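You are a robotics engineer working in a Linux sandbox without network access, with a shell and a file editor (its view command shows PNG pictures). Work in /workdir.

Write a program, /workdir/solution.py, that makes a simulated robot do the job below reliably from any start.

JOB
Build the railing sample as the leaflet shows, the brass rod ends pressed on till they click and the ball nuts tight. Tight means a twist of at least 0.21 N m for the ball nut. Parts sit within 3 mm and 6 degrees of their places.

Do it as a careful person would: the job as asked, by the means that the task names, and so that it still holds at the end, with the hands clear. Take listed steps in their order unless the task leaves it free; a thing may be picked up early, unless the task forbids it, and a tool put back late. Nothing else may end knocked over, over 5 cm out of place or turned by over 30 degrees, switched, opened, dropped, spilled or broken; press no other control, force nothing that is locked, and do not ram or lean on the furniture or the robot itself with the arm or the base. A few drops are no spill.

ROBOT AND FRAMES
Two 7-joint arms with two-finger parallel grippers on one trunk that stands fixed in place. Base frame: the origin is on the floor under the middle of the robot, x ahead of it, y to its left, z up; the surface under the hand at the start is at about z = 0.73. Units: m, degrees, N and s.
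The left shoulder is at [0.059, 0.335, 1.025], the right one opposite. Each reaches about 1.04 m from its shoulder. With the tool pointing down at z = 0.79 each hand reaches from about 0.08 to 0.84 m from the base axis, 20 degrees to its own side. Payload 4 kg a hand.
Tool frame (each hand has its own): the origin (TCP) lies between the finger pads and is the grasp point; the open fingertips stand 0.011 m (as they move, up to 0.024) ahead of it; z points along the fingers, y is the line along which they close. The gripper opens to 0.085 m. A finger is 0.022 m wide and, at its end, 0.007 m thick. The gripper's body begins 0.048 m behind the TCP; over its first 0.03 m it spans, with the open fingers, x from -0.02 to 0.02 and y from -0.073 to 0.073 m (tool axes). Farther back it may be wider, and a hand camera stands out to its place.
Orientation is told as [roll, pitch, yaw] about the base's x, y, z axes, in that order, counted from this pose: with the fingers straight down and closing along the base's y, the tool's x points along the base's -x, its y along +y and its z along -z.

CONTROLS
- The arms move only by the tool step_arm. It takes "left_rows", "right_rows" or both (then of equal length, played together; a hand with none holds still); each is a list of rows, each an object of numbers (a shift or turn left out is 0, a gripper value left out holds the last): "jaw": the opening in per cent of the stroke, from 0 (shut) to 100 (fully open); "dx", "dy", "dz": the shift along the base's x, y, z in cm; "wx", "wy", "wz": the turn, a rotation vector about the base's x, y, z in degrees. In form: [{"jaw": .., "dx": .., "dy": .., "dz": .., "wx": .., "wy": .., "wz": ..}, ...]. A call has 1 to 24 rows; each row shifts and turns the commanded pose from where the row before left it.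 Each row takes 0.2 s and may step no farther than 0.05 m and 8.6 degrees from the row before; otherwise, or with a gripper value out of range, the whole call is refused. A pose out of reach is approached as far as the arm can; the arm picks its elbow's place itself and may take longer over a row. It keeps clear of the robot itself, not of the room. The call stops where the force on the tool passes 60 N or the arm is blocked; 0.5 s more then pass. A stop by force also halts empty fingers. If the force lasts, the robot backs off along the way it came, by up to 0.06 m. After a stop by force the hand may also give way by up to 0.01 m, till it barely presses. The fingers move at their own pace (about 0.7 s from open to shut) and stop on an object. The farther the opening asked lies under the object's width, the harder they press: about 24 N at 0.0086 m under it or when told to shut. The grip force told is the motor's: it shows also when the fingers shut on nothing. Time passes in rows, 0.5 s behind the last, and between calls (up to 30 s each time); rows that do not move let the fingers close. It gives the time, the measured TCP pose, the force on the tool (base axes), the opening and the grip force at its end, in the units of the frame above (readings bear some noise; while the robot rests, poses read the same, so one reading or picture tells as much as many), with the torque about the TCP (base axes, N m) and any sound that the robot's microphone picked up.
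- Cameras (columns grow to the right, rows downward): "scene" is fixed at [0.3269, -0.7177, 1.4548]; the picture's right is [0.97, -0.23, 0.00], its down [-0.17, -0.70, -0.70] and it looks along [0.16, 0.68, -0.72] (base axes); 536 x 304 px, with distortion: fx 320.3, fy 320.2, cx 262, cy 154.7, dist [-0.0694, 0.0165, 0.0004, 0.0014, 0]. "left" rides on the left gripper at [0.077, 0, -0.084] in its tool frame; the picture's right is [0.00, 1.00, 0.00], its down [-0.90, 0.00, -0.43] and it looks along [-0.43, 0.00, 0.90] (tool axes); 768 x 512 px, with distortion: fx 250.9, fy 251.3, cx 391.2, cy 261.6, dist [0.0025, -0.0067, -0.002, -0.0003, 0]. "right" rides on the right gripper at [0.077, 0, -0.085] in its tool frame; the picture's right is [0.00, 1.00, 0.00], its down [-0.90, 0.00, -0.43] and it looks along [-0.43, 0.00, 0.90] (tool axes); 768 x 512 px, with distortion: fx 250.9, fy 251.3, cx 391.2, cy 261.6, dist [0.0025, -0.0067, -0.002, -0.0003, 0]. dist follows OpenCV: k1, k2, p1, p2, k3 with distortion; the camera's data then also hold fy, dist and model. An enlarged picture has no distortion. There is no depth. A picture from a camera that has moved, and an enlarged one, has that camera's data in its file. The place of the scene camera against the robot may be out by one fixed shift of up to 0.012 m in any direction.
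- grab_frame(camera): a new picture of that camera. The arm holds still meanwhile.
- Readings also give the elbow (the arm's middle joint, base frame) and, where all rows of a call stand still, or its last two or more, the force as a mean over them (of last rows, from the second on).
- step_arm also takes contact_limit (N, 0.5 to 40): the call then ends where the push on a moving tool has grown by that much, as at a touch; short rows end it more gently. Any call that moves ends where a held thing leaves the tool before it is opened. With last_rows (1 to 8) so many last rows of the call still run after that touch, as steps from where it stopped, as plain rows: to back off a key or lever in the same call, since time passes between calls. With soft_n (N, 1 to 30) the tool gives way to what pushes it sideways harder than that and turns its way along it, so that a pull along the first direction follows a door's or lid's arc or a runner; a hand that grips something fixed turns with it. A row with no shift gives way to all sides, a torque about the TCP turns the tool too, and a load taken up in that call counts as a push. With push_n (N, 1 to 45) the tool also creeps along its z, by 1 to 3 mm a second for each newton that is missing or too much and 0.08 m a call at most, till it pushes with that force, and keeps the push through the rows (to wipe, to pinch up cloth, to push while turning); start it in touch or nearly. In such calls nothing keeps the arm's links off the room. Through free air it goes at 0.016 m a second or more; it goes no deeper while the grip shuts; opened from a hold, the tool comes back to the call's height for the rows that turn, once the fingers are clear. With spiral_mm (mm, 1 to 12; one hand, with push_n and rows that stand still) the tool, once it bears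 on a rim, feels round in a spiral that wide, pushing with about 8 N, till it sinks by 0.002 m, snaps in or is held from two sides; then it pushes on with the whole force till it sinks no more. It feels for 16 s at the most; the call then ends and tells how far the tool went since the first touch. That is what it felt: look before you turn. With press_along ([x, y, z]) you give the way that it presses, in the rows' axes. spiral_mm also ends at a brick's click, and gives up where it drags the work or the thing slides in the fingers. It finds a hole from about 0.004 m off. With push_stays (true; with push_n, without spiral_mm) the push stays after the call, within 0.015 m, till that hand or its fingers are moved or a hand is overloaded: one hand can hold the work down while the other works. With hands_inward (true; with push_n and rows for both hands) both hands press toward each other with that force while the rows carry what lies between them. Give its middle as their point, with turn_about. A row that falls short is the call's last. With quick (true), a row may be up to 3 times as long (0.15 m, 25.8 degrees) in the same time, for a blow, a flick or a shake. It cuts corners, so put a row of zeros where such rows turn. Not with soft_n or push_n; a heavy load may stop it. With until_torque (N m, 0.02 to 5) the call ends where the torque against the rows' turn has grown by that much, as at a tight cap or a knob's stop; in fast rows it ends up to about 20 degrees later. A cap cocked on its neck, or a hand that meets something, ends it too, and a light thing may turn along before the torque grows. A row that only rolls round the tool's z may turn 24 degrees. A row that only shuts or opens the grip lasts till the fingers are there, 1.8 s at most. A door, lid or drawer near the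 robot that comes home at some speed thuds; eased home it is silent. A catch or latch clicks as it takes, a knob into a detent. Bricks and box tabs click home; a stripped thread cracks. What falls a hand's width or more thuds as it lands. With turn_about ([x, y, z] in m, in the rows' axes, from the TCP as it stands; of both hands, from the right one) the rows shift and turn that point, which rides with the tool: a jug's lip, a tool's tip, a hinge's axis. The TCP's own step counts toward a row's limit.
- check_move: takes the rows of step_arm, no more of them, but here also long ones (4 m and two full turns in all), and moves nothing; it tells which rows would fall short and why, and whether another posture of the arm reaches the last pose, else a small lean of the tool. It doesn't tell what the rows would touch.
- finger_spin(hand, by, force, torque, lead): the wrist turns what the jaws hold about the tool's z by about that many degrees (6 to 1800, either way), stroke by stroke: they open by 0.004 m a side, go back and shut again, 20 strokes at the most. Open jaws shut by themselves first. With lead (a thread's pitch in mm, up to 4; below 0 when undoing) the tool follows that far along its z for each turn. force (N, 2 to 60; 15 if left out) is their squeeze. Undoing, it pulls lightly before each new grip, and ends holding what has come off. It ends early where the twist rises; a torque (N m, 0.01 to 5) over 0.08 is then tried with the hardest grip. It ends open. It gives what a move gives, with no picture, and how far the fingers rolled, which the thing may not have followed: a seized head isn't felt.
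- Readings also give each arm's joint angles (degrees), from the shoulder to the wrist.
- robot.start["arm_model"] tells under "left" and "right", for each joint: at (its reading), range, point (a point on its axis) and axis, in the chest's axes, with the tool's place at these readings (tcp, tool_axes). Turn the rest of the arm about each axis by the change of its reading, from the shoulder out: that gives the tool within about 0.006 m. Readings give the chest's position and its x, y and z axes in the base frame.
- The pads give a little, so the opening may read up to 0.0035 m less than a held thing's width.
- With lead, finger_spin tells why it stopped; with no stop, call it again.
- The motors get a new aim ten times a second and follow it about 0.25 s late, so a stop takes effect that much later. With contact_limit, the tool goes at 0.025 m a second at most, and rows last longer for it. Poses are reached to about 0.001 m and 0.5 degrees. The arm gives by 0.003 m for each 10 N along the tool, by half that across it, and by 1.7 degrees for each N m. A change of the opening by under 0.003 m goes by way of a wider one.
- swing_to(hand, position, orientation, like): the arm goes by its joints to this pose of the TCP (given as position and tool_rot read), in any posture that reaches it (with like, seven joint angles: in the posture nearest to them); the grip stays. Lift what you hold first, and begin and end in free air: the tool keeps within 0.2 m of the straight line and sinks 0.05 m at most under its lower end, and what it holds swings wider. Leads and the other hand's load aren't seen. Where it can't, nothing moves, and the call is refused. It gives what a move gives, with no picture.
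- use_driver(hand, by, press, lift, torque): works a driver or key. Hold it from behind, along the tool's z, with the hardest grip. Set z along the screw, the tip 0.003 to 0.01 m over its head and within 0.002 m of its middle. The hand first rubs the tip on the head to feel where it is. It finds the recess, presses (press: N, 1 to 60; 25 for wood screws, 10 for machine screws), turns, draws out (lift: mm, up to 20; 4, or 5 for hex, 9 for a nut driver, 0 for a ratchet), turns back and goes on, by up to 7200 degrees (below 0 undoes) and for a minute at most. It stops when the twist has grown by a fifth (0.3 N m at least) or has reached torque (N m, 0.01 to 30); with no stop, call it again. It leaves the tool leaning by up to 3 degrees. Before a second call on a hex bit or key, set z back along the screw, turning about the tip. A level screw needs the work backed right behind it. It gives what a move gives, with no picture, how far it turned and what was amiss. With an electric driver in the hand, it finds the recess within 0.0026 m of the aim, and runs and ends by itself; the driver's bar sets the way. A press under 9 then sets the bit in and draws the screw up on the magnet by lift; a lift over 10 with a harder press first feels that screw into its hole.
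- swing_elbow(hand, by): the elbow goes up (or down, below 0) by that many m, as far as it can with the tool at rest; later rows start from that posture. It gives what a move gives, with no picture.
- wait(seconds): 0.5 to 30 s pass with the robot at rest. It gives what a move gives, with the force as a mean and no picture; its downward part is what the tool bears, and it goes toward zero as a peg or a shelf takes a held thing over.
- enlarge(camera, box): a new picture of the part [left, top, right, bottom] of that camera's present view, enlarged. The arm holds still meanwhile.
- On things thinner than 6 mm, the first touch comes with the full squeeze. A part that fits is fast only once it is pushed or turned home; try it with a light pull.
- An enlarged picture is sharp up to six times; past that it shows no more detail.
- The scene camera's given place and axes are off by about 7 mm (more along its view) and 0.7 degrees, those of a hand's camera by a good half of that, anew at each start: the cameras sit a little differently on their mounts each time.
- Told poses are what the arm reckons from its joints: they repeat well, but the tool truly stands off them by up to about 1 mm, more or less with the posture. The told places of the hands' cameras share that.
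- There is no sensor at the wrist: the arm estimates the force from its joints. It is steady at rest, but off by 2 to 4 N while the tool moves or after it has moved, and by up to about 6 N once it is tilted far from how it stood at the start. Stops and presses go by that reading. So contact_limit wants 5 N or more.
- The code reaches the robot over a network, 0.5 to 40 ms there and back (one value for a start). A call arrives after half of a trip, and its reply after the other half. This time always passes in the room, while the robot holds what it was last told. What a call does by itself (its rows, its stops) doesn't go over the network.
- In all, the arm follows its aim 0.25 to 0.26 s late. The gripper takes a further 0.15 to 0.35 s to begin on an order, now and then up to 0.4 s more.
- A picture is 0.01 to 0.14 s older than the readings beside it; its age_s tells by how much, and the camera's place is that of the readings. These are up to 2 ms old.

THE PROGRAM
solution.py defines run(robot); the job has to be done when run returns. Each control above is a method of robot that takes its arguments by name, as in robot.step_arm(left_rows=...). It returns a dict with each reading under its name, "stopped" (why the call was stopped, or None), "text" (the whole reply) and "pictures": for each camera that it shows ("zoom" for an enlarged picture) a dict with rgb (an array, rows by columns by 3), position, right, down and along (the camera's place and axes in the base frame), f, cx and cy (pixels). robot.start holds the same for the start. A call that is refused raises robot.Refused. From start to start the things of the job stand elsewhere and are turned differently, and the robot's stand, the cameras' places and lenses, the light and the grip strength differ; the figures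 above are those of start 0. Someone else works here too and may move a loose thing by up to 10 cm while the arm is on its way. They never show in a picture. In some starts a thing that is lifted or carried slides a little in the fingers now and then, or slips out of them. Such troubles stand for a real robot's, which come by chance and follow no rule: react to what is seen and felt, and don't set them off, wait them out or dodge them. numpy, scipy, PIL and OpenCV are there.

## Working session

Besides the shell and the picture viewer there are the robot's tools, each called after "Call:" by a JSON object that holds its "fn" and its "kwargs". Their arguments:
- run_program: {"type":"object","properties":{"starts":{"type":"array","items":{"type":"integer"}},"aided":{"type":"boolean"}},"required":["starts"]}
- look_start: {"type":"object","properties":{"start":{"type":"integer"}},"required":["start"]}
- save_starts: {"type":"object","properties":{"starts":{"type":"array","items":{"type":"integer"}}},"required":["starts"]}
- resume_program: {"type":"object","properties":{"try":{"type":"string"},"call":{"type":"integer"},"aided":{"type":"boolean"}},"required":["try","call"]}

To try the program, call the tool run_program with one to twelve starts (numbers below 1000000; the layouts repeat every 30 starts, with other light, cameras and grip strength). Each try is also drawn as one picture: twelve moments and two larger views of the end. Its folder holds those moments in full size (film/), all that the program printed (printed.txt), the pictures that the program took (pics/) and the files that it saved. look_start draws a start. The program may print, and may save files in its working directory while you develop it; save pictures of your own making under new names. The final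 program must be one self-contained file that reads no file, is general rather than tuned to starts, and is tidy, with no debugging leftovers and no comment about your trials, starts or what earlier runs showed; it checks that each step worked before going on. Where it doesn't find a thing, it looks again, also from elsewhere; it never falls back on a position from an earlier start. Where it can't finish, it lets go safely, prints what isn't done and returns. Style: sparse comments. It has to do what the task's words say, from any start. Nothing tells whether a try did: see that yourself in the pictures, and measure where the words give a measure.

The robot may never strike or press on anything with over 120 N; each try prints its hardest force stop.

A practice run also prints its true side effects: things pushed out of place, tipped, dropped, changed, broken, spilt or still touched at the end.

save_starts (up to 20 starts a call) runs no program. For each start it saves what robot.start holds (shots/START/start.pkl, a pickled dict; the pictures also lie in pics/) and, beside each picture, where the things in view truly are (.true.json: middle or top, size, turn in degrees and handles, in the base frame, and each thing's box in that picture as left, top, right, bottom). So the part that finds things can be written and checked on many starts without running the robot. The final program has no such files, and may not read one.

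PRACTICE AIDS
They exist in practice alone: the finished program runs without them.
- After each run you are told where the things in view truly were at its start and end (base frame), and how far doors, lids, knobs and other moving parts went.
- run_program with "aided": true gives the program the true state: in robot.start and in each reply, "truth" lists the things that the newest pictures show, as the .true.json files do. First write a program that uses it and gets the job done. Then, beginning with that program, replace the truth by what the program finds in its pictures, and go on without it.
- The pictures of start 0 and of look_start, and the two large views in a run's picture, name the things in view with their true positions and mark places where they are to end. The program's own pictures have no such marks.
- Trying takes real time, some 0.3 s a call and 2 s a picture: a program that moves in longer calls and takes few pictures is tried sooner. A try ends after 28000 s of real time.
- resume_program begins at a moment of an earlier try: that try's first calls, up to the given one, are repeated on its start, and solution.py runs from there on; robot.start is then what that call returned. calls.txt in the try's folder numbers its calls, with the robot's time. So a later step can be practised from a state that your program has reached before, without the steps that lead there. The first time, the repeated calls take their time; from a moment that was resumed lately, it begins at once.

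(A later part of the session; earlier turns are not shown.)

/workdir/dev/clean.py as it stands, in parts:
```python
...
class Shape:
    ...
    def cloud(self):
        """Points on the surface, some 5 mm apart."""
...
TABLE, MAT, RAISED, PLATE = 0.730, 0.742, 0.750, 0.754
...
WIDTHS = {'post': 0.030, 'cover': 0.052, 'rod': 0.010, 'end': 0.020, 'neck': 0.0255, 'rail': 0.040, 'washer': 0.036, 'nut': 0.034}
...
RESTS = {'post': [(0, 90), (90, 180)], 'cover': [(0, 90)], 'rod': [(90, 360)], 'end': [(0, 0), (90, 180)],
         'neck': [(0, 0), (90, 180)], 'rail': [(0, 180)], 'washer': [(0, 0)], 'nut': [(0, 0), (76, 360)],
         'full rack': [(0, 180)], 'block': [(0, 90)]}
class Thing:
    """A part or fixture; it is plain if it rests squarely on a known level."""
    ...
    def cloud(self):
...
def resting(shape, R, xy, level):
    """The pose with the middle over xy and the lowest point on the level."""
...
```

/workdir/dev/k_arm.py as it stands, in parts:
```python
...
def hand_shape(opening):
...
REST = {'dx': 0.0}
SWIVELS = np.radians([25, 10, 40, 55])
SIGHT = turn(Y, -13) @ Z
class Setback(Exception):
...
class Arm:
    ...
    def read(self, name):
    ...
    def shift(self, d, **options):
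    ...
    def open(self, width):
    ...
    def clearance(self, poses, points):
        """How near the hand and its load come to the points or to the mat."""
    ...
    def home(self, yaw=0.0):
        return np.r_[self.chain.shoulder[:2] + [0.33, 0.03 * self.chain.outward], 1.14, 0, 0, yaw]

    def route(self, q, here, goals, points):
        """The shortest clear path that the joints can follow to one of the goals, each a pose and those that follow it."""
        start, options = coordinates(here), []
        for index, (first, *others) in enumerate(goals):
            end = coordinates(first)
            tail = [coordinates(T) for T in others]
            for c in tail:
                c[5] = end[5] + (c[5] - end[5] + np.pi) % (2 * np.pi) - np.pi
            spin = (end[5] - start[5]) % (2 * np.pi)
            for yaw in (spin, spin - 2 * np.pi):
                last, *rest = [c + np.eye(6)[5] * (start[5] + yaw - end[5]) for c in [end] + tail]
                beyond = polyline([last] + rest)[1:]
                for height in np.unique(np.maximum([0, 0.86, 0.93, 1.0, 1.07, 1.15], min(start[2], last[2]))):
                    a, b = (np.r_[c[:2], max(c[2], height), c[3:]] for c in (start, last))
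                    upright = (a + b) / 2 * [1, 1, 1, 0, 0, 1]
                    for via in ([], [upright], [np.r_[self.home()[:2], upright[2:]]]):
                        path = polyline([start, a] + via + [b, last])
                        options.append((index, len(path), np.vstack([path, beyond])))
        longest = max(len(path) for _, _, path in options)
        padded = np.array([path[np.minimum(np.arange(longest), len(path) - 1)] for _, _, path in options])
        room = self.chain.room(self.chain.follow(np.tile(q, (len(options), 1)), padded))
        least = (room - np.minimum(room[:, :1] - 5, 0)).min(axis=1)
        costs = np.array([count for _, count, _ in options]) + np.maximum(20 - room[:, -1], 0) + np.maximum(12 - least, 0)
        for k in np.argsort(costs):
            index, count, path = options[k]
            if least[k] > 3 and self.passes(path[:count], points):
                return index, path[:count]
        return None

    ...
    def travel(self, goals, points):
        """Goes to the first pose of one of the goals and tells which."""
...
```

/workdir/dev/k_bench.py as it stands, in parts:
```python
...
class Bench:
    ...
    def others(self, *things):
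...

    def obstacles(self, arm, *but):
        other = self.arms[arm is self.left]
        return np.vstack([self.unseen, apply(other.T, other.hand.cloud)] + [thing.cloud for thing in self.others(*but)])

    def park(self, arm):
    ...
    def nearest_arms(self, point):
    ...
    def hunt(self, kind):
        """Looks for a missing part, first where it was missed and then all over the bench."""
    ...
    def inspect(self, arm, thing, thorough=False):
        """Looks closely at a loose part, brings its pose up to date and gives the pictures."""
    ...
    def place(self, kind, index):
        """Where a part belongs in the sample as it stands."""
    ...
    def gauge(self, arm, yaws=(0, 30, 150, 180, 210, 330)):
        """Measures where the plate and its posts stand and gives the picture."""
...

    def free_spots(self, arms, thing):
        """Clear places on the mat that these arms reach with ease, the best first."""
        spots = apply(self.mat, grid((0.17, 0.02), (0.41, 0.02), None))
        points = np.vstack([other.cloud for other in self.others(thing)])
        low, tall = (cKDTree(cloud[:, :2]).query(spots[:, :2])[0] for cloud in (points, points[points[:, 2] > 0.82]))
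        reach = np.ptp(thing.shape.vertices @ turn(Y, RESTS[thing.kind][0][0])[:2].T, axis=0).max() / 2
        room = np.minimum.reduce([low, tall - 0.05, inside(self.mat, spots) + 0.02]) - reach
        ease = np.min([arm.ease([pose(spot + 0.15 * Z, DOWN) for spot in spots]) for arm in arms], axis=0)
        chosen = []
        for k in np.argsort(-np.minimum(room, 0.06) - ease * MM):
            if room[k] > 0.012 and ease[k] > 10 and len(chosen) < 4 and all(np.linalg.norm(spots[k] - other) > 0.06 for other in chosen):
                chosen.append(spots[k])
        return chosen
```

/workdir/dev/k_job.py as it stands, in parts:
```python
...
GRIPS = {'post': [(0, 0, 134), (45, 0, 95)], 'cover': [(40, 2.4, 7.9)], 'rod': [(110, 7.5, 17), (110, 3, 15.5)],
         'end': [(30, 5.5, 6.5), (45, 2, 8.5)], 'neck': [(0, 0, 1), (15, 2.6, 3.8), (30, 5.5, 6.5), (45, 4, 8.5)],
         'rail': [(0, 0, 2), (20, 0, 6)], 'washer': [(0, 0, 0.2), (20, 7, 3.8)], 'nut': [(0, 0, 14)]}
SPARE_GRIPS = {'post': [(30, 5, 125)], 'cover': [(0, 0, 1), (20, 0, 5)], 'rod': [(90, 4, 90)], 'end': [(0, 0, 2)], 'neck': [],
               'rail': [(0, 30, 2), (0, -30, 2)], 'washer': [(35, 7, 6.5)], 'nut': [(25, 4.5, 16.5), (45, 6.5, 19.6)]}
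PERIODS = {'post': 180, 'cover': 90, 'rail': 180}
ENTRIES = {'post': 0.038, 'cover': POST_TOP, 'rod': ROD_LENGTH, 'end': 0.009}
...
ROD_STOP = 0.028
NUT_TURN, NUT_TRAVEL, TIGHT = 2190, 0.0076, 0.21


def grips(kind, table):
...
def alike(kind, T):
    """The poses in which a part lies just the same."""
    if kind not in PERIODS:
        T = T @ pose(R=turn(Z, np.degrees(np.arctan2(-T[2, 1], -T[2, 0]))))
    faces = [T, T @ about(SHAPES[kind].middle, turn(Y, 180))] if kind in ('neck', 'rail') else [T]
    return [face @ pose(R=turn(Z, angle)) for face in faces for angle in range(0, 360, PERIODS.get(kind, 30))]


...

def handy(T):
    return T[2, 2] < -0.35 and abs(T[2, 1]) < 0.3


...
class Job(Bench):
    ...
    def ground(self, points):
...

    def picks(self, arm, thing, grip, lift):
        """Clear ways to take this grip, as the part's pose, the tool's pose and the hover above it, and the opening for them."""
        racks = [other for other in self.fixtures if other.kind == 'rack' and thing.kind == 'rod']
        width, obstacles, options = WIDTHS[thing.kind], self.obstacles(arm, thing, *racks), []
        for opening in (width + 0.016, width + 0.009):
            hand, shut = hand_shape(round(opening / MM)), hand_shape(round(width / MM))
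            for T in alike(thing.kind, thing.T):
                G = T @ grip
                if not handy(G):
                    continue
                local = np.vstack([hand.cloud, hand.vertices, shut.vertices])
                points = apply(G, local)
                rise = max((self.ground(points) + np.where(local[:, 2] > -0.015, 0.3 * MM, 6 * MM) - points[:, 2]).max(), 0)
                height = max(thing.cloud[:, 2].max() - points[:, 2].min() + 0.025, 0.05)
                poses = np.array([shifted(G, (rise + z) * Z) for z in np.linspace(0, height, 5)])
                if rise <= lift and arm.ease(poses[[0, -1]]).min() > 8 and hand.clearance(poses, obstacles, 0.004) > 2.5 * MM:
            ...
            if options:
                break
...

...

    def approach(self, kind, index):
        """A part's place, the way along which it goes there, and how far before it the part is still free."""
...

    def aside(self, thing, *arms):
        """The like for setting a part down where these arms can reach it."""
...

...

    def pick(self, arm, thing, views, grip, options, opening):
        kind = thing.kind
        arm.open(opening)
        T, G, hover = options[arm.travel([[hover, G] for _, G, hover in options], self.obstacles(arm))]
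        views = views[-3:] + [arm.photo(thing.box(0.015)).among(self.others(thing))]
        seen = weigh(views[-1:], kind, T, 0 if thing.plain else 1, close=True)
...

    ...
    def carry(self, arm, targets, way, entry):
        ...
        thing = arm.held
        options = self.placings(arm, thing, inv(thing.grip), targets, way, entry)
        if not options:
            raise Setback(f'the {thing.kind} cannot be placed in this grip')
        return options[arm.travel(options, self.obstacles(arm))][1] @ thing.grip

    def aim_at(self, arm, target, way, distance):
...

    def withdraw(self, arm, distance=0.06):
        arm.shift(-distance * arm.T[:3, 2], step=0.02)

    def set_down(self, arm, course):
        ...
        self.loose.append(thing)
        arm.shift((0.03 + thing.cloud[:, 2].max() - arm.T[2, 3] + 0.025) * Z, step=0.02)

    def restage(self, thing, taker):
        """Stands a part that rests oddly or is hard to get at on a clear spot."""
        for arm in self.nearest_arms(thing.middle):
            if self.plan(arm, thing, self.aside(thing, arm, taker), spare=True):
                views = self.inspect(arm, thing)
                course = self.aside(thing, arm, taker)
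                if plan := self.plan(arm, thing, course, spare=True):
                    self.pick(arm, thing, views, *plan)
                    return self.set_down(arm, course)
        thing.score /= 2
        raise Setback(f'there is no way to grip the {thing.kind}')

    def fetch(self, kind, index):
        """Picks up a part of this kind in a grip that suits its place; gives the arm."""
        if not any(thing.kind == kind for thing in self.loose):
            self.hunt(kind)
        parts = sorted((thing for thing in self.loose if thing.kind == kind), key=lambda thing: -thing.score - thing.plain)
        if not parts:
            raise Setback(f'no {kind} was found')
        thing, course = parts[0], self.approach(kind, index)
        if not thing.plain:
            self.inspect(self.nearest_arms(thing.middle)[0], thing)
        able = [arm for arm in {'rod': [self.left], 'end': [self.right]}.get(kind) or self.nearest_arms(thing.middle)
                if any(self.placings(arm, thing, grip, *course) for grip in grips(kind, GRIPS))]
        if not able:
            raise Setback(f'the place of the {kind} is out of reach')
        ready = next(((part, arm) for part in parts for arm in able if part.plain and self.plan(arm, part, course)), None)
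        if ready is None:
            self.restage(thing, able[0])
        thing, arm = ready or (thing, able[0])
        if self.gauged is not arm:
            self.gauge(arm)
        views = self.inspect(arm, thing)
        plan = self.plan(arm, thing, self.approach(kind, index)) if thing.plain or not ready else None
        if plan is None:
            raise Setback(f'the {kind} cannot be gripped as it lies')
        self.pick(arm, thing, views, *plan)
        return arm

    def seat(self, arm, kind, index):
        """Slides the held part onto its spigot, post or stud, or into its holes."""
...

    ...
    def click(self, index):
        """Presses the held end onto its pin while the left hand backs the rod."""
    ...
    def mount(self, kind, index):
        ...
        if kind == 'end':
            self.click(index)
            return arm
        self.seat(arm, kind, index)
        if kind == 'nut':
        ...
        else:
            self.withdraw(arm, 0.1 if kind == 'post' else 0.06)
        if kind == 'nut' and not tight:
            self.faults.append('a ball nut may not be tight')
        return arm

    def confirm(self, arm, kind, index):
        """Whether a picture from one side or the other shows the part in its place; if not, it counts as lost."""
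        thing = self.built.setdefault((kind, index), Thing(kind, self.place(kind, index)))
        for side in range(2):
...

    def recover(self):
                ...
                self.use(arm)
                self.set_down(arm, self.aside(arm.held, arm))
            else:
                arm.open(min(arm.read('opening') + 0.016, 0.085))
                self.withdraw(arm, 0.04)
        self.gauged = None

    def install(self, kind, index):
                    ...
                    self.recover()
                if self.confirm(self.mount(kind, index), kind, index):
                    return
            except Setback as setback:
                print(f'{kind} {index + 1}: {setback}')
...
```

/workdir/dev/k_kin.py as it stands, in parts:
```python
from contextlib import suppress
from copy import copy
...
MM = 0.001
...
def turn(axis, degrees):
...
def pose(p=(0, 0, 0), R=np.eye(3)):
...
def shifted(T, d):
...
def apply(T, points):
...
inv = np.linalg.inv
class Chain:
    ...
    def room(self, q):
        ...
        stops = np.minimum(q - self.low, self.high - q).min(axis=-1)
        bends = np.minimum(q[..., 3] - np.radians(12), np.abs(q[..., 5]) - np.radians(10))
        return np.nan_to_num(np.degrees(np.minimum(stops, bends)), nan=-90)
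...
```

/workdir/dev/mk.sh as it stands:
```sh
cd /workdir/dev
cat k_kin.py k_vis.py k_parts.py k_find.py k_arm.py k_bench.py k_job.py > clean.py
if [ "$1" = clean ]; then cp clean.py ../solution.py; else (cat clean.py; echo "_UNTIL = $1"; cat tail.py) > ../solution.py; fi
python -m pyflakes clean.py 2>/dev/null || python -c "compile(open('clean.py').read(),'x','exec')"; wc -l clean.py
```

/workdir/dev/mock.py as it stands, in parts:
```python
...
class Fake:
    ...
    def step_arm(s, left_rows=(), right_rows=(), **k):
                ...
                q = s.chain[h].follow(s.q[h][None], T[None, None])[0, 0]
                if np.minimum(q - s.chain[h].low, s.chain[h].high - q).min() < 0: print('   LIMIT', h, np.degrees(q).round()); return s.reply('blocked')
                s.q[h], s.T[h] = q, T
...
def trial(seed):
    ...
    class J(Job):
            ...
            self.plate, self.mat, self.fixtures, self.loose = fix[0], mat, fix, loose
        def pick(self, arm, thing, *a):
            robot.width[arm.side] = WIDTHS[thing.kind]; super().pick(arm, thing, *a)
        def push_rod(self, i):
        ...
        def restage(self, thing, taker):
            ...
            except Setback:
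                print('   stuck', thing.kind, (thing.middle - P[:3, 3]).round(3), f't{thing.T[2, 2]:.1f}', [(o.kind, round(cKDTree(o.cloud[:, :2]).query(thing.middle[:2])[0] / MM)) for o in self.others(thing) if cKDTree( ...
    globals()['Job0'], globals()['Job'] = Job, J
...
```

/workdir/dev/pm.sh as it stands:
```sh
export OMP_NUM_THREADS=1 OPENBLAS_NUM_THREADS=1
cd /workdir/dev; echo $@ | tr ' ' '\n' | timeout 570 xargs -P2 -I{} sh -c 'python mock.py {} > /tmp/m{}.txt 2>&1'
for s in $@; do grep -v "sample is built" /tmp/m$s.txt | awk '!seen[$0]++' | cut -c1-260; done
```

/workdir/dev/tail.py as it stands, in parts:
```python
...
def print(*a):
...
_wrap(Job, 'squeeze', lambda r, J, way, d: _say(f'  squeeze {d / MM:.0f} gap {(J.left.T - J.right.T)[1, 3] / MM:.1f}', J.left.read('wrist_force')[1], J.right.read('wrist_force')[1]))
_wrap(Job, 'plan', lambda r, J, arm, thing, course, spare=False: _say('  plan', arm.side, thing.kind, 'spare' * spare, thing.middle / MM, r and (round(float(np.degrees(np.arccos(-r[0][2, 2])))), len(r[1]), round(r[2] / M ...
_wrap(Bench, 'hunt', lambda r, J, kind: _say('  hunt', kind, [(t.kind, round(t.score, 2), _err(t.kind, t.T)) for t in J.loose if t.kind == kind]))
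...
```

```bash
cd /workdir/dev && python - <<'E'
s=open('k_kin.py').read()
s=s.replace("q[..., 3] - np.radians(12)","q[..., 3] - np.radians(22)")
open('k_kin.py','w').write(s)
s=open('k_arm.py').read()
s=s.replace("if least[k] > 3 and","if least[k] > 1 and").replace("[0.33, 0.03 * self.chain.outward]","[0.33, 0.08 * self.chain.outward]")
s=s.replace("SWIVELS = np.radians([25, 10, 40, 55])","SWIVELS = np.radians([25, 10, 40, 55, 70])")
open('k_arm.py','w').write(s)
s=open('k_bench.py').read()
s=s.replace("""    def obstacles(self, arm, *but):
        other = self.arms[arm is self.left]
        return np.vstack([self.unseen, apply(other.T, other.hand.cloud)] + [thing.cloud for thing in self.others(*but)])
""","""    def cloud(self, *but):
        return np.vstack([self.unseen] + [thing.cloud for thing in self.others(*but)])

    def obstacles(self, arm):
        other = self.arms[arm is self.left]
        return np.vstack([self.cloud(), apply(other.T, other.hand.cloud)])
""").replace("points = np.vstack([other.cloud for other in self.others(thing)])","points = self.cloud(thing)")
s=s.replace("        reach = np.ptp(thing.shape.vertices @ turn(Y, RESTS[thing.kind][0][0])[:2].T, axis=0).max() / 2\n","").replace("def free_spots(self, arms, thing):","def free_spots(self, arms, thing, radius):").replace(" + 0.02]) - reach"," + 0.02]) - radius").replace("room[k] > 0.012","room[k] > -radius / 2 + 0.02")
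open('k_bench.py','w').write(s)
s=open('k_job.py').read()
a=s.index("SPARE_GRIPS = "); b=s.index("PERIODS = ")
s=s[:a]+'''SPARE_GRIPS = {'post': [(30, 5, 125), (90, 6, 80)], 'cover': [(0, 0, 1), (20, 0, 5)], 'rod': [(90, 4, 90)],
               'end': [(0, 0, 2), (90, 8, 9)], 'neck': [(90, 9, 7.3)], 'rail': [(0, 30, 2), (0, -30, 2)], 'washer': [(35, 7, 6.5)],
               'nut': [(25, 4.5, 16.5), (45, 6.5, 19.6), (76, 10, 23.6)]}
'''+s[b:]
s=s.replace("for angle in range(0, 360, PERIODS.get(kind, 30))]","for angle in range(0, 360, PERIODS.get(kind, 30 if abs(T[2, 2]) > 0.7 else 15))]")
s=s.replace('''def handy(T):
    return T[2, 2] < -0.35 and abs(T[2, 1]) < 0.3
''','''def strain(arm, poses):
    """How awkward it is for the arm to work through these poses; infinite if it can't."""
    T = poses[0]
    ease = arm.ease(poses[[0, -1]]).min() if T[2, 2] < -0.35 and abs(T[2, 1]) < 0.3 else 0
    return max(15 - ease, 0) + 25 * abs(T[2, 1]) if ease > 3 else np.inf


def easiest(options):
    """The least strain among (strain, option) pairs, and the options that come near it."""
    least = min((cost for cost, _ in options), default=np.inf)
    return least, [option for cost, option in options if cost < least + 4]
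''')
a=s.index("    def picks("); b=s.index("    def approach(")
s=s[:a]+'''    def picks(self, arm, thing, grip, lift, opening):
        """Clear ways to take this grip, each as the hover, the tool's pose below it and the part's pose."""
        racks = [other for other in self.fixtures if other.kind == 'rack' and thing.kind == 'rod']
        obstacles, top, options = self.cloud(thing, *racks), thing.cloud[:, 2].max(), []
        hand, shut = hand_shape(round(opening / MM)), hand_shape(round(WIDTHS[thing.kind] / MM))
        local = np.vstack([hand.cloud, hand.vertices, shut.vertices])
        for T in alike(thing.kind, thing.T):
            points = apply(T @ grip, local)
            rise = max((self.ground(points) + np.where(local[:, 2] > -0.015, 0.3 * MM, 6 * MM) - points[:, 2]).max(), 0)
            height = max(top - points[:, 2].min() + 0.025, 0.05)
            poses = np.array([shifted(T @ grip, (rise + z) * Z) for z in np.linspace(height, 0, 5)])
            cost = strain(arm, poses) if rise <= lift else np.inf
            if cost < np.inf and (room := hand.clearance(poses, obstacles, 0.008)) > 2.5 * MM:
                options.append((cost + (rise + 0.008 - room) / MM, (poses[0], poses[-1], T)))
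        return easiest(options)

    def placings(self, arm, thing, grip, targets, way, entry):
        """Clear ways to bring the part to one of the targets in this grip, each as the hover and the tool's last pose."""
        hand, obstacles, options = hand_shape(round(WIDTHS[thing.kind] / MM) + 16), self.cloud(thing), []
        short = ROD_STOP if thing.kind == 'rod' and entry else 0.0
        for D in [T @ grip for target in targets for T in alike(thing.kind, target)]:
            poses = np.array([shifted(D, -way * d) for d in np.linspace(entry + 0.025, max(short, 0.007), 6)])
            cost = strain(arm, poses) if apply(D, hand.vertices)[:, 2].min() > MAT - 2 * MM else np.inf
            if cost < np.inf and hand.clearance(poses, obstacles, 0.004) > 2.5 * MM:
                options.append((cost, (poses[0], shifted(D, -way * short))))
        return easiest(options)

'''+s[b:]
a=s.index("    def aside("); b=s.index("    def pick(self")
s=s[:a]+'''    def aside(self, thing, arms, rest=0):
        """The like for setting a part down where these arms can reach it; one that lies then points to the last of them."""
        kind, tilt, targets = thing.kind, RESTS[thing.kind][rest][0], []
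        radius = np.ptp(thing.shape.vertices @ turn(Y, tilt)[:2].T, axis=0).max() / 2
        obstacles = self.cloud(thing)
        for spot in self.free_spots(arms, thing, radius):
            x, y, _ = arms[-1].chain.shoulder - spot
            yaws = np.degrees(np.arctan2(y, x)) + np.array([-60, 60]) if rest else range(0, 360 if tilt else PERIODS.get(kind, 1), 45)
            targets += [resting(thing.shape, turn(Z, yaw) @ turn(Y, tilt), spot[:2], MAT) for yaw in yaws]
        return [T for T in targets if thing.shape.clearance([T], obstacles) > 0.012], -Z, 0.0

    def plan(self, arm, thing, course, spare=False):
        """The least awkward grip in which the arm can both pick the part up and take it on its course."""
        plans, width = [], WIDTHS[thing.kind]
        for rank, grip in enumerate([*grips(thing.kind, SPARE_GRIPS)] * spare + [*grips(thing.kind, GRIPS)]):
            for narrow, opening in enumerate((width + 0.016, width + 0.009)):
                if all(plan.cost > 5 * narrow + rank * (thing.kind != 'post') * 3 + 2 for plan in plans):
                    cost, options = self.picks(arm, thing, grip, 6 * MM if spare else 2 * MM, opening)
                    if options:
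                        cost += self.placings(arm, thing, grip, *course)[0] + 5 * narrow + rank * (thing.kind != 'post') * 3
                        plans.append(Plan(cost, arm, thing, grip, opening, options))
        return min((plan for plan in plans if plan.cost < np.inf), key=lambda plan: plan.cost, default=None)

'''+s[b:]
s=s.replace("""    def pick(self, arm, thing, views, grip, options, opening):
        kind = thing.kind
        arm.open(opening)
        T, G, hover = options[arm.travel([[hover, G] for _, G, hover in options], self.obstacles(arm))]
""","""    def pick(self, plan, views):
        _, arm, thing, grip, opening, options = plan
        kind = thing.kind
        arm.open(opening)
        hover, G, T = options[arm.travel([option[:2] for option in options], self.obstacles(arm))]
""")
s=s.replace("options = self.placings(arm, thing, inv(thing.grip), targets, way, entry)","_, options = self.placings(arm, thing, inv(thing.grip), targets, way, entry)")
s=s.replace("""        return options[arm.travel(options, self.obstacles(arm))][1] @ thing.grip
""","""        hover, _ = options[arm.travel(options, self.obstacles(arm))]
        return shifted(hover @ thing.grip, way * (entry + 0.025))
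""")
a=s.index("    def restage("); b=s.index("    def seat(self")
s=s[:a]+'''    def restage(self, thing, taker):
        """Stands a part that rests oddly or is hard to get at on a clear spot, or at least lays it there."""
        for rest, arm in product(range(len(RESTS[thing.kind])), self.nearest_arms(thing.middle)):
            if self.plan(arm, thing, self.aside(thing, (arm, taker), rest), spare=True):
                views = self.inspect(arm, thing)
                course = self.aside(thing, (arm, taker), rest)
                if plan := self.plan(arm, thing, course, spare=True):
                    self.pick(plan, views)
                    return self.set_down(arm, course)
        thing.score /= 2
        raise Setback(f'there is no way to grip the {thing.kind}')

    def fetch(self, kind, index):
        """Picks up a part of this kind in a grip that suits its place; gives the arm."""
        if not any(thing.kind == kind for thing in self.loose):
            self.hunt(kind)
        parts = sorted((thing for thing in self.loose if thing.kind == kind), key=lambda thing: -thing.score - thing.plain)
        if not parts:
            raise Setback(f'no {kind} was found')
        first, course = parts[0], self.approach(kind, index)
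        if not first.plain:
            self.inspect(self.nearest_arms(first.middle)[0], first)
        able = {'rod': [self.left], 'end': [self.right]}.get(kind) or self.nearest_arms(first.middle)
        strains = {arm: min(self.placings(arm, first, grip, *course)[0] for grip in grips(kind, GRIPS)) for arm in able}
        for _ in range(4):
            plans = [plan for part in parts for arm in able if part.plain and (plan := self.plan(arm, part, course))]
            if not plans:
                self.restage(first, min(able, key=strains.get))
                continue
            _, arm, thing, *_ = min(plans, key=lambda plan: plan.cost + 2 * (plan.arm is not self.gauged) - 5 * plan.thing.score)
            if self.gauged is not arm:
                self.gauge(arm)
            views, course = self.inspect(arm, thing), self.approach(kind, index)
            if thing.plain and (plan := self.plan(arm, thing, course)):
                self.pick(plan, views)
                return arm
        raise Setback(f'the {kind} cannot be gripped as it lies')

'''+s[b:]
s=s.replace("self.aside(arm.held, arm))","self.aside(arm.held, [arm]))")
s=s.replace("NUT_TURN, NUT_TRAVEL, TIGHT = 2190, 0.0076, 0.21\n","NUT_TURN, NUT_TRAVEL, TIGHT = 2190, 0.0076, 0.21\nPlan = namedtuple('Plan', 'cost arm thing grip opening options')\n")
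s=s.replace("""    def withdraw(self, arm, distance=0.06):
        arm.shift(-distance * arm.T[:3, 2], step=0.02)
""","""    def withdraw(self, arm):
        arm.shift(-0.03 * arm.T[:3, 2], step=0.015)
""").replace("self.withdraw(arm, 0.1 if kind == 'post' else 0.06)","self.withdraw(arm)")
s=s.replace("""                self.withdraw(arm, 0.04)
""","""                if arm.clearance(arm.T[None], self.cloud()) < 0.015:
                    self.withdraw(arm)
""")
s=s.replace("        arm.shift((0.03 + thing.cloud[:, 2].max() - arm.T[2, 3] + 0.025) * Z, step=0.02)\n","        arm.shift(0.04 * Z, step=0.015)\n")
open('k_job.py','w').write(s)
s=open('k_kin.py').read()
s=s.replace("from contextlib","from collections import namedtuple\nfrom contextlib")
open('k_kin.py','w').write(s)
s=open('mock.py').read()
s=s.replace("""        def pick(self, arm, thing, *a):
            robot.width[arm.side] = WIDTHS[thing.kind]; super().pick(arm, thing, *a)""","""        def pick(self, plan, views):
            robot.width[plan.arm.side] = WIDTHS[plan.thing.kind]; super().pick(plan, views)
            if plan.cost > 8: notes.append(f'{plan.thing.kind} cost {plan.cost:.0f}')""").replace("self.aside(thing, a, taker)","self.aside(thing, (a, taker))")
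open('mock.py','w').write(s)
s=open('tail.py').read()
s=s.replace("r and (round(float(np.degrees(np.arccos(-r[0][2, 2])))), len(r[1]), round(r[2] / MM))))","r and (round(r.cost), round(float(np.degrees(np.arccos(-r.grip[2, 2])))), len(r.options), round(r.opening / MM))))")
open('tail.py','w').write(s)
E
sh mk.sh None; sh pm.sh 0 2 4 5 6 7 9 10 11 12 15 16 17 18 19 20
```

```text
1613 clean.py
   swing left
   stuck end [ 0.242 -0.416 -0.014] t0.0 [] [4, 4]
end 3: there is no way to grip the end
end 3 could not be fitted
not done: end 3, neck 1, neck 2, rail 1, washer 1, washer 2, nut 1, nut 2
0 [0.578 0.06 ] t 472 calls 206 pics 57 cpu 20 []
   swing right
2 [ 0.578 -0.04 ] t 828 calls 389 pics 87 cpu 35 []
4 [0.528 0.11 ] t 843 calls 391 pics 91 cpu 34 []
5 [0.528 0.11 ] t 840 calls 408 pics 92 cpu 39 ['nut cost 11', 'restage nut [ 0.21 -0.42 -0.01] t0.2']
   swing right
6 [0.478 0.01 ] t 811 calls 388 pics 90 cpu 34 []
   swing left
   swing right
7 [0.578 0.06 ] t 935 calls 430 pics 99 cpu 41 ['nut cost 12', 'restage nut [ 0.17 -0.56 -0.01] t0.2', 'nut cost 8', 'restage nut [-0.16 -0.14  0.  ] t0.2']
9 [0.478 0.11 ] t 868 calls 414 pics 96 cpu 38 ['restage nut [ 0.12 -0.52 -0.01] t0.2', 'restage nut [ 0.01 -0.17  0.01] t1.0']
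nut 2: the right arm finds no way
nut 2: no nut was found
nut 2 could not be fitted
10 [0.578 0.11 ] t 856 calls 416 pics 93 cpu 36 ['end cost 13', 'restage end [ 0.22 -0.34 -0.01] t0.0']
   swing left
11 [ 0.428 -0.09 ] t 787 calls 387 pics 90 cpu 39 ['rod cost 9', 'neck cost 9', 'restage nut [-0.19 -0.29  0.01] t1.0']
   swing left
   swing right
12 [ 0.528 -0.04 ] t 871 calls 414 pics 92 cpu 42 ['neck cost 23', 'restage neck [ 0.21 -0.29 -0.01] t-0.0']
   stuck post [ 0.242 -0.445 -0.009] t0.0 [] [14, 16]
post 2: there is no way to grip the post
post 2 could not be fitted
not done: post 2, cover 1, cover 2, rod 1, rod 2, rod 3, end 1, end 2, end 3, neck 1, neck 2, rail 1, washer 1, washer 2, nut 1, nut 2
15 [0.578 0.06 ] t 120 calls 53 pics 21 cpu 7 []
   swing right
   swing left
16 [0.528 0.01 ] t 865 calls 399 pics 91 cpu 45 []
   swing left
nut 1: the left arm finds no way
17 [0.528 0.11 ] t 907 calls 426 pics 99 cpu 44 ['restage post [-0.09 -0.51 -0.01] t0.0', 'restage post [-0.08 -0.36  0.  ] t0.0']
   swing left
18 [ 0.578 -0.04 ] t 849 calls 393 pics 91 cpu 36 ['end cost 14']
   swing left
19 [0.528 0.01 ] t 899 calls 432 pics 98 cpu 51 ['restage nut [ 0.2   0.03 -0.  ] t1.0', 'restage nut [ 0.13 -0.56 -0.01] t0.2', 'restage nut [ 0.03 -0.34  0.  ] t0.2']
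   LIMIT left [-63.  29. -89. 111. 262. -30. -59.]
   swing left
20 [ 0.578 -0.04 ] t 870 calls 409 pics 94 cpu 40 ['restage nut [ 0.2  -0.15 -0.  ] t1.0']
```

```bash
cd /workdir/dev && python - <<'E'
s=open('k_arm.py').read()
s=s.replace("np.maximum([0, 0.86, 0.93, 1.0, 1.07, 1.15], min(start[2], last[2]))","np.maximum([0, start[2] + 0.025, 0.86, 0.93, 1.0, 1.07, 1.15], min(start[2], last[2]))")
open('k_arm.py','w').write(s)
s=open('k_job.py').read()
s=s.replace("(90, 6, 80)]","(90, 6, 80), (115, 3, 80)]").replace("(90, 8, 9)]","(90, 8, 9), (115, 4.5, 11)]").replace("[(90, 9, 7.3)]","[(90, 9, 7.3), (115, 7, 10)]").replace("(76, 10, 23.6)]","(76, 10, 23.6), (100, 9, 28)]")
s=s.replace("""                if self.confirm(self.mount(kind, index), kind, index):
                    return
""","""                if (kind, index) not in self.built:
                    self.mount(kind, index)
                if self.confirm(self.active, kind, index):
                    return
""")
s=s.replace("""            self.click(index)
            return arm
""","""            return self.click(index)
""").replace("""            self.faults.append('a ball nut may not be tight')
        return arm
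""","""            self.faults.append('a ball nut may not be tight')
""").replace("thing = self.built.setdefault((kind, index), Thing(kind, self.place(kind, index)))","thing = self.built[kind, index]")
open('k_job.py','w').write(s)
s=open('mock.py').read()
s=s.replace("print('   LIMIT', h, np.degrees(q).round());","print('   LIMIT', h, np.degrees(s.q[h]).round(), np.degrees(q).round(), [f.name for f in traceback.extract_stack()[-7:-3]]);")
open('mock.py','w').write(s)
E
sh mk.sh None; sh pm.sh 0 10 15 17 20 21 22 23 24 25 26 27 28 29 30 31
```

```text
1613 clean.py
   swing left
0 [0.578 0.06 ] t 925 calls 426 pics 101 cpu 46 ['restage end [ 0.24 -0.42 -0.01] t0.0', 'restage nut [ 0.02 -0.22  0.01] t1.0']
10 [0.578 0.11 ] t 841 calls 405 pics 94 cpu 46 ['end cost 13', 'restage end [ 0.22 -0.34 -0.01] t0.0']
   stuck post [ 0.242 -0.445 -0.009] t0.0 [] [14, 16]
post 2: there is no way to grip the post
post 2 could not be fitted
not done: post 2, cover 1, cover 2, rod 1, rod 2, rod 3, end 1, end 2, end 3, neck 1, neck 2, rail 1, washer 1, washer 2, nut 1, nut 2
15 [0.578 0.06 ] t 120 calls 53 pics 21 cpu 8 []
   swing left
nut 1: the left arm finds no way
17 [0.528 0.11 ] t 905 calls 425 pics 99 cpu 48 ['restage post [-0.09 -0.51 -0.01] t0.0', 'restage post [-0.08 -0.36  0.  ] t0.0']
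   swing left
20 [ 0.578 -0.04 ] t 860 calls 407 pics 94 cpu 52 ['restage nut [ 0.2  -0.15 -0.  ] t1.0']
21 [0.478 0.06 ] t 805 calls 395 pics 90 cpu 44 ['restage nut [-0.19 -0.41  0.01] t1.0']
22 [ 0.578 -0.04 ] t 826 calls 389 pics 89 cpu 36 []
23 [0.428 0.06 ] t 787 calls 389 pics 92 cpu 43 ['restage nut [-0.04 -0.53 -0.01] t0.2']
24 [ 0.478 -0.04 ] t 775 calls 381 pics 87 cpu 39 []
   LIMIT right [  4.  67. -23.  14. -18. 115. -76.] [  4.  65. -22.  10. -18. 119. -79.] ['unwind', 'rise', 'shift', 'line']
   swing right
25 [ 0.528 -0.09 ] t 806 calls 383 pics 87 cpu 43 []
   swing left
26 [0.578 0.01 ] t 862 calls 405 pics 94 cpu 45 ['neck cost 9', 'restage nut [ 0.06 -0.25  0.01] t1.0']
   swing right
27 [0.428 0.06 ] t 842 calls 412 pics 93 cpu 47 ['neck cost 9', 'restage nut [ 0.27 -0.33 -0.01] t0.2', 'restage nut [ 0.04 -0.36  0.  ] t0.2']
28 [0.528 0.11 ] t 826 calls 396 pics 91 cpu 46 ['restage nut [ 0.21  0.   -0.  ] t1.0']
   swing right
29 [ 0.578 -0.09 ] t 870 calls 405 pics 90 cpu 45 ['restage cover [ 0.12  0.06 -0.01] t1.0']
30 [ 0.428 -0.04 ] t 809 calls 410 pics 89 cpu 45 ['rod cost 9']
31 [0.528 0.11 ] t 806 calls 384 pics 89 cpu 40 []
```

Call:
{"fn": "run_program", "kwargs": {"starts": [1,3,9,0], "aided": true}}

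```text
start 1: the program ran to its end; ended at 1845 s after 929 calls; force stops 0; side effects: rail finial0 on the floor; picture: runs/023_start1/film.png
truly, at the start (base frame, m): square post middle [0.539, -0.325, 0.843], turned 37.0 degrees; square cover middle [0.614, 0.278, 0.749], turned -64.0 degrees; brass neck middle [0.608, -0.025, 0.749], turned -26.0 degrees; stepped washer middle [0.483, -0.14, 0.754], turned -90.0 degrees; square post middle [0.395, -0.261, 0.843], turned -6.0 degrees; square cover middle [0.638, 0.397, 0.749], turned 100.0 degrees; brass neck middle [0.664, 0.098, 0.749], turned 0.0 degrees; stepped washer middle [0.483, -0.21, 0.754], turned -90.0 degrees; handrail middle [0.357, 0.047, 0.752], turned 99.0 degrees; cross rod middle [0.407, 0.348, 0.759], turned 0.0 degrees; cross rod middle [0.467, 0.348, 0.759], turned 0.0 degrees; cross rod middle [0.527, 0.348, 0.759], turned 0.0 degrees; ball nut middle [0.695, 0.027, 0.763], turned -59.0 degrees; ball nut middle [0.663, -0.056, 0.763], turned -116.0 degrees; brass rod end middle [0.365, -0.311, 0.752], turned -109.0 degrees; brass rod end middle [0.69, -0.17, 0.752], turned -77.0 degrees
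truly, at the end (base frame, m): square post middle [0.528, -0.021, 0.855], turned 90.0 degrees; square cover middle [0.528, -0.02, 0.761], turned 0.0 degrees; brass neck middle [0.528, 0.14, 0.911], turned -42.0 degrees; stepped washer middle [0.529, 0.139, 0.942], turned -53.0 degrees; square post middle [0.528, 0.14, 0.855], turned 89.0 degrees; square cover middle [0.528, 0.14, 0.761], turned 0.0 degrees; brass neck middle [0.528, -0.021, 0.911], turned 28.0 degrees; stepped washer middle [0.528, -0.02, 0.942], turned -40.0 degrees; handrail middle [0.529, 0.06, 0.928], turned 90.0 degrees; cross rod middle [0.529, 0.057, 0.808], turned 0.0 degrees; cross rod middle [0.529, 0.057, 0.841], turned 0.0 degrees; cross rod middle [0.529, 0.058, 0.874], turned 0.0 degrees; ball nut middle [-0.78, 0.054, 0.015], turned 104.0 degrees; ball nut middle [0.528, 0.14, 0.968], turned 135.0 degrees; brass rod end middle [0.529, -0.046, 0.874], turned 180.0 degrees; brass rod end middle [0.529, -0.047, 0.808], turned 180.0 degrees
cover 1: the cover slipped out
cover 1: the cover would not go home
cover 1: the cover does not lie as it seemed to
cover 1: the cover is not where it seemed to be
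nut 1: the nut slipped out
nut 1: the nut slipped out
nut 2: the nut is not where it seemed to be
nut 2: the nut is not where it seemed to be
nut 2: the nut is not where it seemed to be
nut 2: the nut is not where it seemed to be
nut 2: the nut is not where it seemed to be
nut 2: the nut is not where it seemed to be
nut 2: the nut is not where it seemed to be
nut 2: the nut is not where it seemed to be
nut 2 could not be fitted
not done: nut 2

start 3: the program ran to its end; ended at 840 s after 496 calls; force stops 0; side effects: rail knob0 is still touched; picture: runs/023_start3/film.png
truly, at the start (base frame, m): square post middle [0.501, -0.524, 0.747], turned 180.0 degrees; square cover middle [0.573, 0.174, 0.749], turned -38.0 degrees; brass neck middle [0.624, -0.181, 0.749], turned -106.0 degrees; stepped washer middle [0.433, -0.14, 0.754], turned -90.0 degrees; square post middle [0.343, -0.239, 0.843], turned -150.0 degrees; square cover middle [0.617, 0.328, 0.749], turned 178.0 degrees; brass neck middle [0.581, -0.284, 0.749], turned 87.0 degrees; stepped washer middle [0.433, -0.21, 0.754], turned -90.0 degrees; handrail middle [0.295, 0.245, 0.752], turned 93.0 degrees; cross rod middle [0.357, 0.348, 0.759], turned 0.0 degrees; cross rod middle [0.417, 0.348, 0.759], turned 0.0 degrees; cross rod middle [0.477, 0.348, 0.759], turned 0.0 degrees; ball nut middle [0.573, -0.066, 0.763], turned 102.0 degrees; ball nut middle [0.352, -0.36, 0.763], turned 12.0 degrees; brass rod end middle [0.545, -0.22, 0.752], turned -173.0 degrees; brass rod end middle [0.431, -0.356, 0.752], turned -174.0 degrees
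truly, at the end (base frame, m): square post middle [0.463, -0.027, 0.855], turned 85.0 degrees; square cover middle [0.464, -0.027, 0.761], turned 85.0 degrees; brass neck middle [0.625, -0.181, 0.749], turned -106.0 degrees; stepped washer middle [0.434, -0.14, 0.754], turned -90.0 degrees; square post middle [0.476, 0.132, 0.855], turned -94.0 degrees; square cover middle [0.476, 0.132, 0.761], turned -4.0 degrees; brass neck middle [0.582, -0.284, 0.749], turned 87.0 degrees; stepped washer middle [0.434, -0.21, 0.754], turned -90.0 degrees; handrail middle [0.295, 0.245, 0.752], turned 93.0 degrees; cross rod middle [0.47, 0.055, 0.808], turned -5.0 degrees; cross rod middle [0.469, 0.05, 0.841], turned -5.0 degrees; cross rod middle [0.469, 0.05, 0.874], turned -5.0 degrees; ball nut middle [0.574, -0.066, 0.763], turned 102.0 degrees; ball nut middle [0.353, -0.36, 0.763], turned 12.0 degrees; brass rod end middle [0.28, -0.561, 1.083], turned -8.0 degrees; brass rod end middle [0.432, -0.356, 0.752], turned -174.0 degrees
end 1: the end would not click
end 1: the end would not click
end 1: the end cannot be placed in this grip
end 1: the end cannot be placed in this grip
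end 1: the end cannot be placed in this grip
end 1: the end cannot be placed in this grip
end 1: the end cannot be placed in this grip
end 1: the end cannot be placed in this grip
end 1 could not be fitted
not done: end 1, end 2, end 3, neck 1, neck 2, rail 1, washer 1, washer 2, nut 1, nut 2

start 9: the program ran to its end; ended at 444 s after 217 calls; force stops 0; side effects: rail cover0 is still touched; picture: runs/023_start9/film.png
truly, at the start (base frame, m): square post middle [0.432, -0.47, 0.843], turned 179.0 degrees; square cover middle [0.725, 0.224, 0.746], turned -68.0 degrees; brass neck middle [0.683, -0.409, 0.749], turned -52.0 degrees; stepped washer middle [0.483, -0.29, 0.754], turned -90.0 degrees; square post middle [0.642, -0.205, 0.843], turned -69.0 degrees; square cover middle [0.661, -0.083, 0.749], turned 82.0 degrees; brass neck middle [0.454, -0.236, 0.749], turned 35.0 degrees; stepped washer middle [0.483, -0.36, 0.754], turned -90.0 degrees; handrail middle [0.388, -0.09, 0.752], turned -90.0 degrees; cross rod middle [0.407, 0.197, 0.759], turned 0.0 degrees; cross rod middle [0.467, 0.197, 0.759], turned 0.0 degrees; cross rod middle [0.527, 0.197, 0.759], turned 0.0 degrees; ball nut middle [0.375, -0.452, 0.763], turned -94.0 degrees; ball nut middle [0.555, -0.395, 0.763], turned 13.0 degrees; brass rod end middle [0.439, -0.079, 0.752], turned 74.0 degrees; brass rod end middle [0.334, -0.395, 0.752], turned 58.0 degrees
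truly, at the end (base frame, m): square post middle [0.528, -0.01, 0.855], turned 90.0 degrees; square cover middle [0.28, 0.556, 1.082], turned 0.0 degrees; brass neck middle [0.683, -0.409, 0.749], turned -52.0 degrees; stepped washer middle [0.483, -0.29, 0.754], turned -90.0 degrees; square post middle [0.528, -0.17, 0.855], turned -90.0 degrees; square cover middle [0.528, -0.009, 0.761], turned 0.0 degrees; brass neck middle [0.454, -0.236, 0.749], turned 35.0 degrees; stepped washer middle [0.483, -0.36, 0.754], turned -90.0 degrees; handrail middle [0.388, -0.09, 0.752], turned -90.0 degrees; cross rod middle [0.407, 0.197, 0.759], turned 0.0 degrees; cross rod middle [0.467, 0.197, 0.759], turned 0.0 degrees; cross rod middle [0.527, 0.197, 0.759], turned 0.0 degrees; ball nut middle [0.375, -0.452, 0.763], turned -95.0 degrees; ball nut middle [0.555, -0.395, 0.763], turned 13.0 degrees; brass rod end middle [0.439, -0.079, 0.752], turned 74.0 degrees; brass rod end middle [0.334, -0.395, 0.752], turned 58.0 degrees
cover 2: the cover would not go home
cover 2: the cover cannot be placed in this grip
cover 2: the cover cannot be placed in this grip
cover 2: the cover cannot be placed in this grip
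cover 2: the cover cannot be placed in this grip
cover 2: the cover cannot be placed in this grip
cover 2: the cover cannot be placed in this grip
cover 2: the cover cannot be placed in this grip
cover 2 could not be fitted
not done: cover 2, rod 1, rod 2, rod 3, end 1, end 2, end 3, neck 1, neck 2, rail 1, washer 1, washer 2, nut 1, nut 2

start 0: the program ran to its end; ended at 778 s after 420 calls; force stops 0; side effects: none; picture: runs/023_start0/film.png
truly, at the start (base frame, m): square post middle [0.348, -0.026, 0.843], turned 15.0 degrees; square cover middle [0.532, 0.13, 0.749], turned -117.0 degrees; brass neck middle [0.284, -0.382, 0.749], turned -96.0 degrees; stepped washer middle [0.383, -0.19, 0.754], turned -90.0 degrees; square post middle [0.533, 0.025, 0.843], turned 174.0 degrees; square cover middle [0.553, 0.383, 0.749], turned 132.0 degrees; brass neck middle [0.225, -0.073, 0.749], turned -98.0 degrees; stepped washer middle [0.383, -0.26, 0.754], turned -90.0 degrees; handrail middle [0.288, 0.01, 0.752], turned -90.0 degrees; cross rod middle [0.307, 0.298, 0.759], turned 0.0 degrees; cross rod middle [0.367, 0.298, 0.759], turned 0.0 degrees; cross rod middle [0.427, 0.298, 0.759], turned 0.0 degrees; ball nut middle [0.585, -0.138, 0.763], turned 171.0 degrees; ball nut middle [0.462, -0.31, 0.763], turned -136.0 degrees; brass rod end middle [0.288, -0.224, 0.752], turned 14.0 degrees; brass rod end middle [0.608, -0.3, 0.752], turned -60.0 degrees
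truly, at the end (base frame, m): square post middle [0.428, 0.087, 0.855], turned -90.0 degrees; square cover middle [0.428, -0.072, 0.761], turned 0.0 degrees; brass neck middle [0.284, -0.382, 0.749], turned -96.0 degrees; stepped washer middle [0.383, -0.19, 0.754], turned -90.0 degrees; square post middle [0.428, -0.073, 0.855], turned 90.0 degrees; square cover middle [0.428, 0.086, 0.761], turned 90.0 degrees; brass neck middle [0.225, -0.073, 0.749], turned -98.0 degrees; stepped washer middle [0.383, -0.26, 0.754], turned -90.0 degrees; handrail middle [0.288, 0.01, 0.752], turned -90.0 degrees; cross rod middle [0.428, 0.004, 0.841], turned 0.0 degrees; cross rod middle [0.428, 0.005, 0.808], turned 0.0 degrees; cross rod middle [0.534, 0.285, 0.749], turned 8.0 degrees; ball nut middle [0.585, -0.138, 0.763], turned 171.0 degrees; ball nut middle [0.462, -0.31, 0.763], turned -136.0 degrees; brass rod end middle [0.288, -0.224, 0.752], turned 14.0 degrees; brass rod end middle [0.608, -0.3, 0.752], turned -60.0 degrees
rod 2: the rod would not go home
rod 2: the rod does not lie as it seemed to
rod 3: the rod does not lie as it seemed to
rod 3: the rod does not lie as it seemed to
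rod 3: the rod does not lie as it seemed to
rod 3: the rod does not lie as it seemed to
rod 3: the rod does not lie as it seemed to
rod 3: the rod does not lie as it seemed to
rod 3: the rod does not lie as it seemed to
rod 3: the rod does not lie as it seemed to
rod 3 could not be fitted
not done: rod 3, end 1, end 2, end 3, neck 1, neck 2, rail 1, washer 1, washer 2, nut 1, nut 2
```

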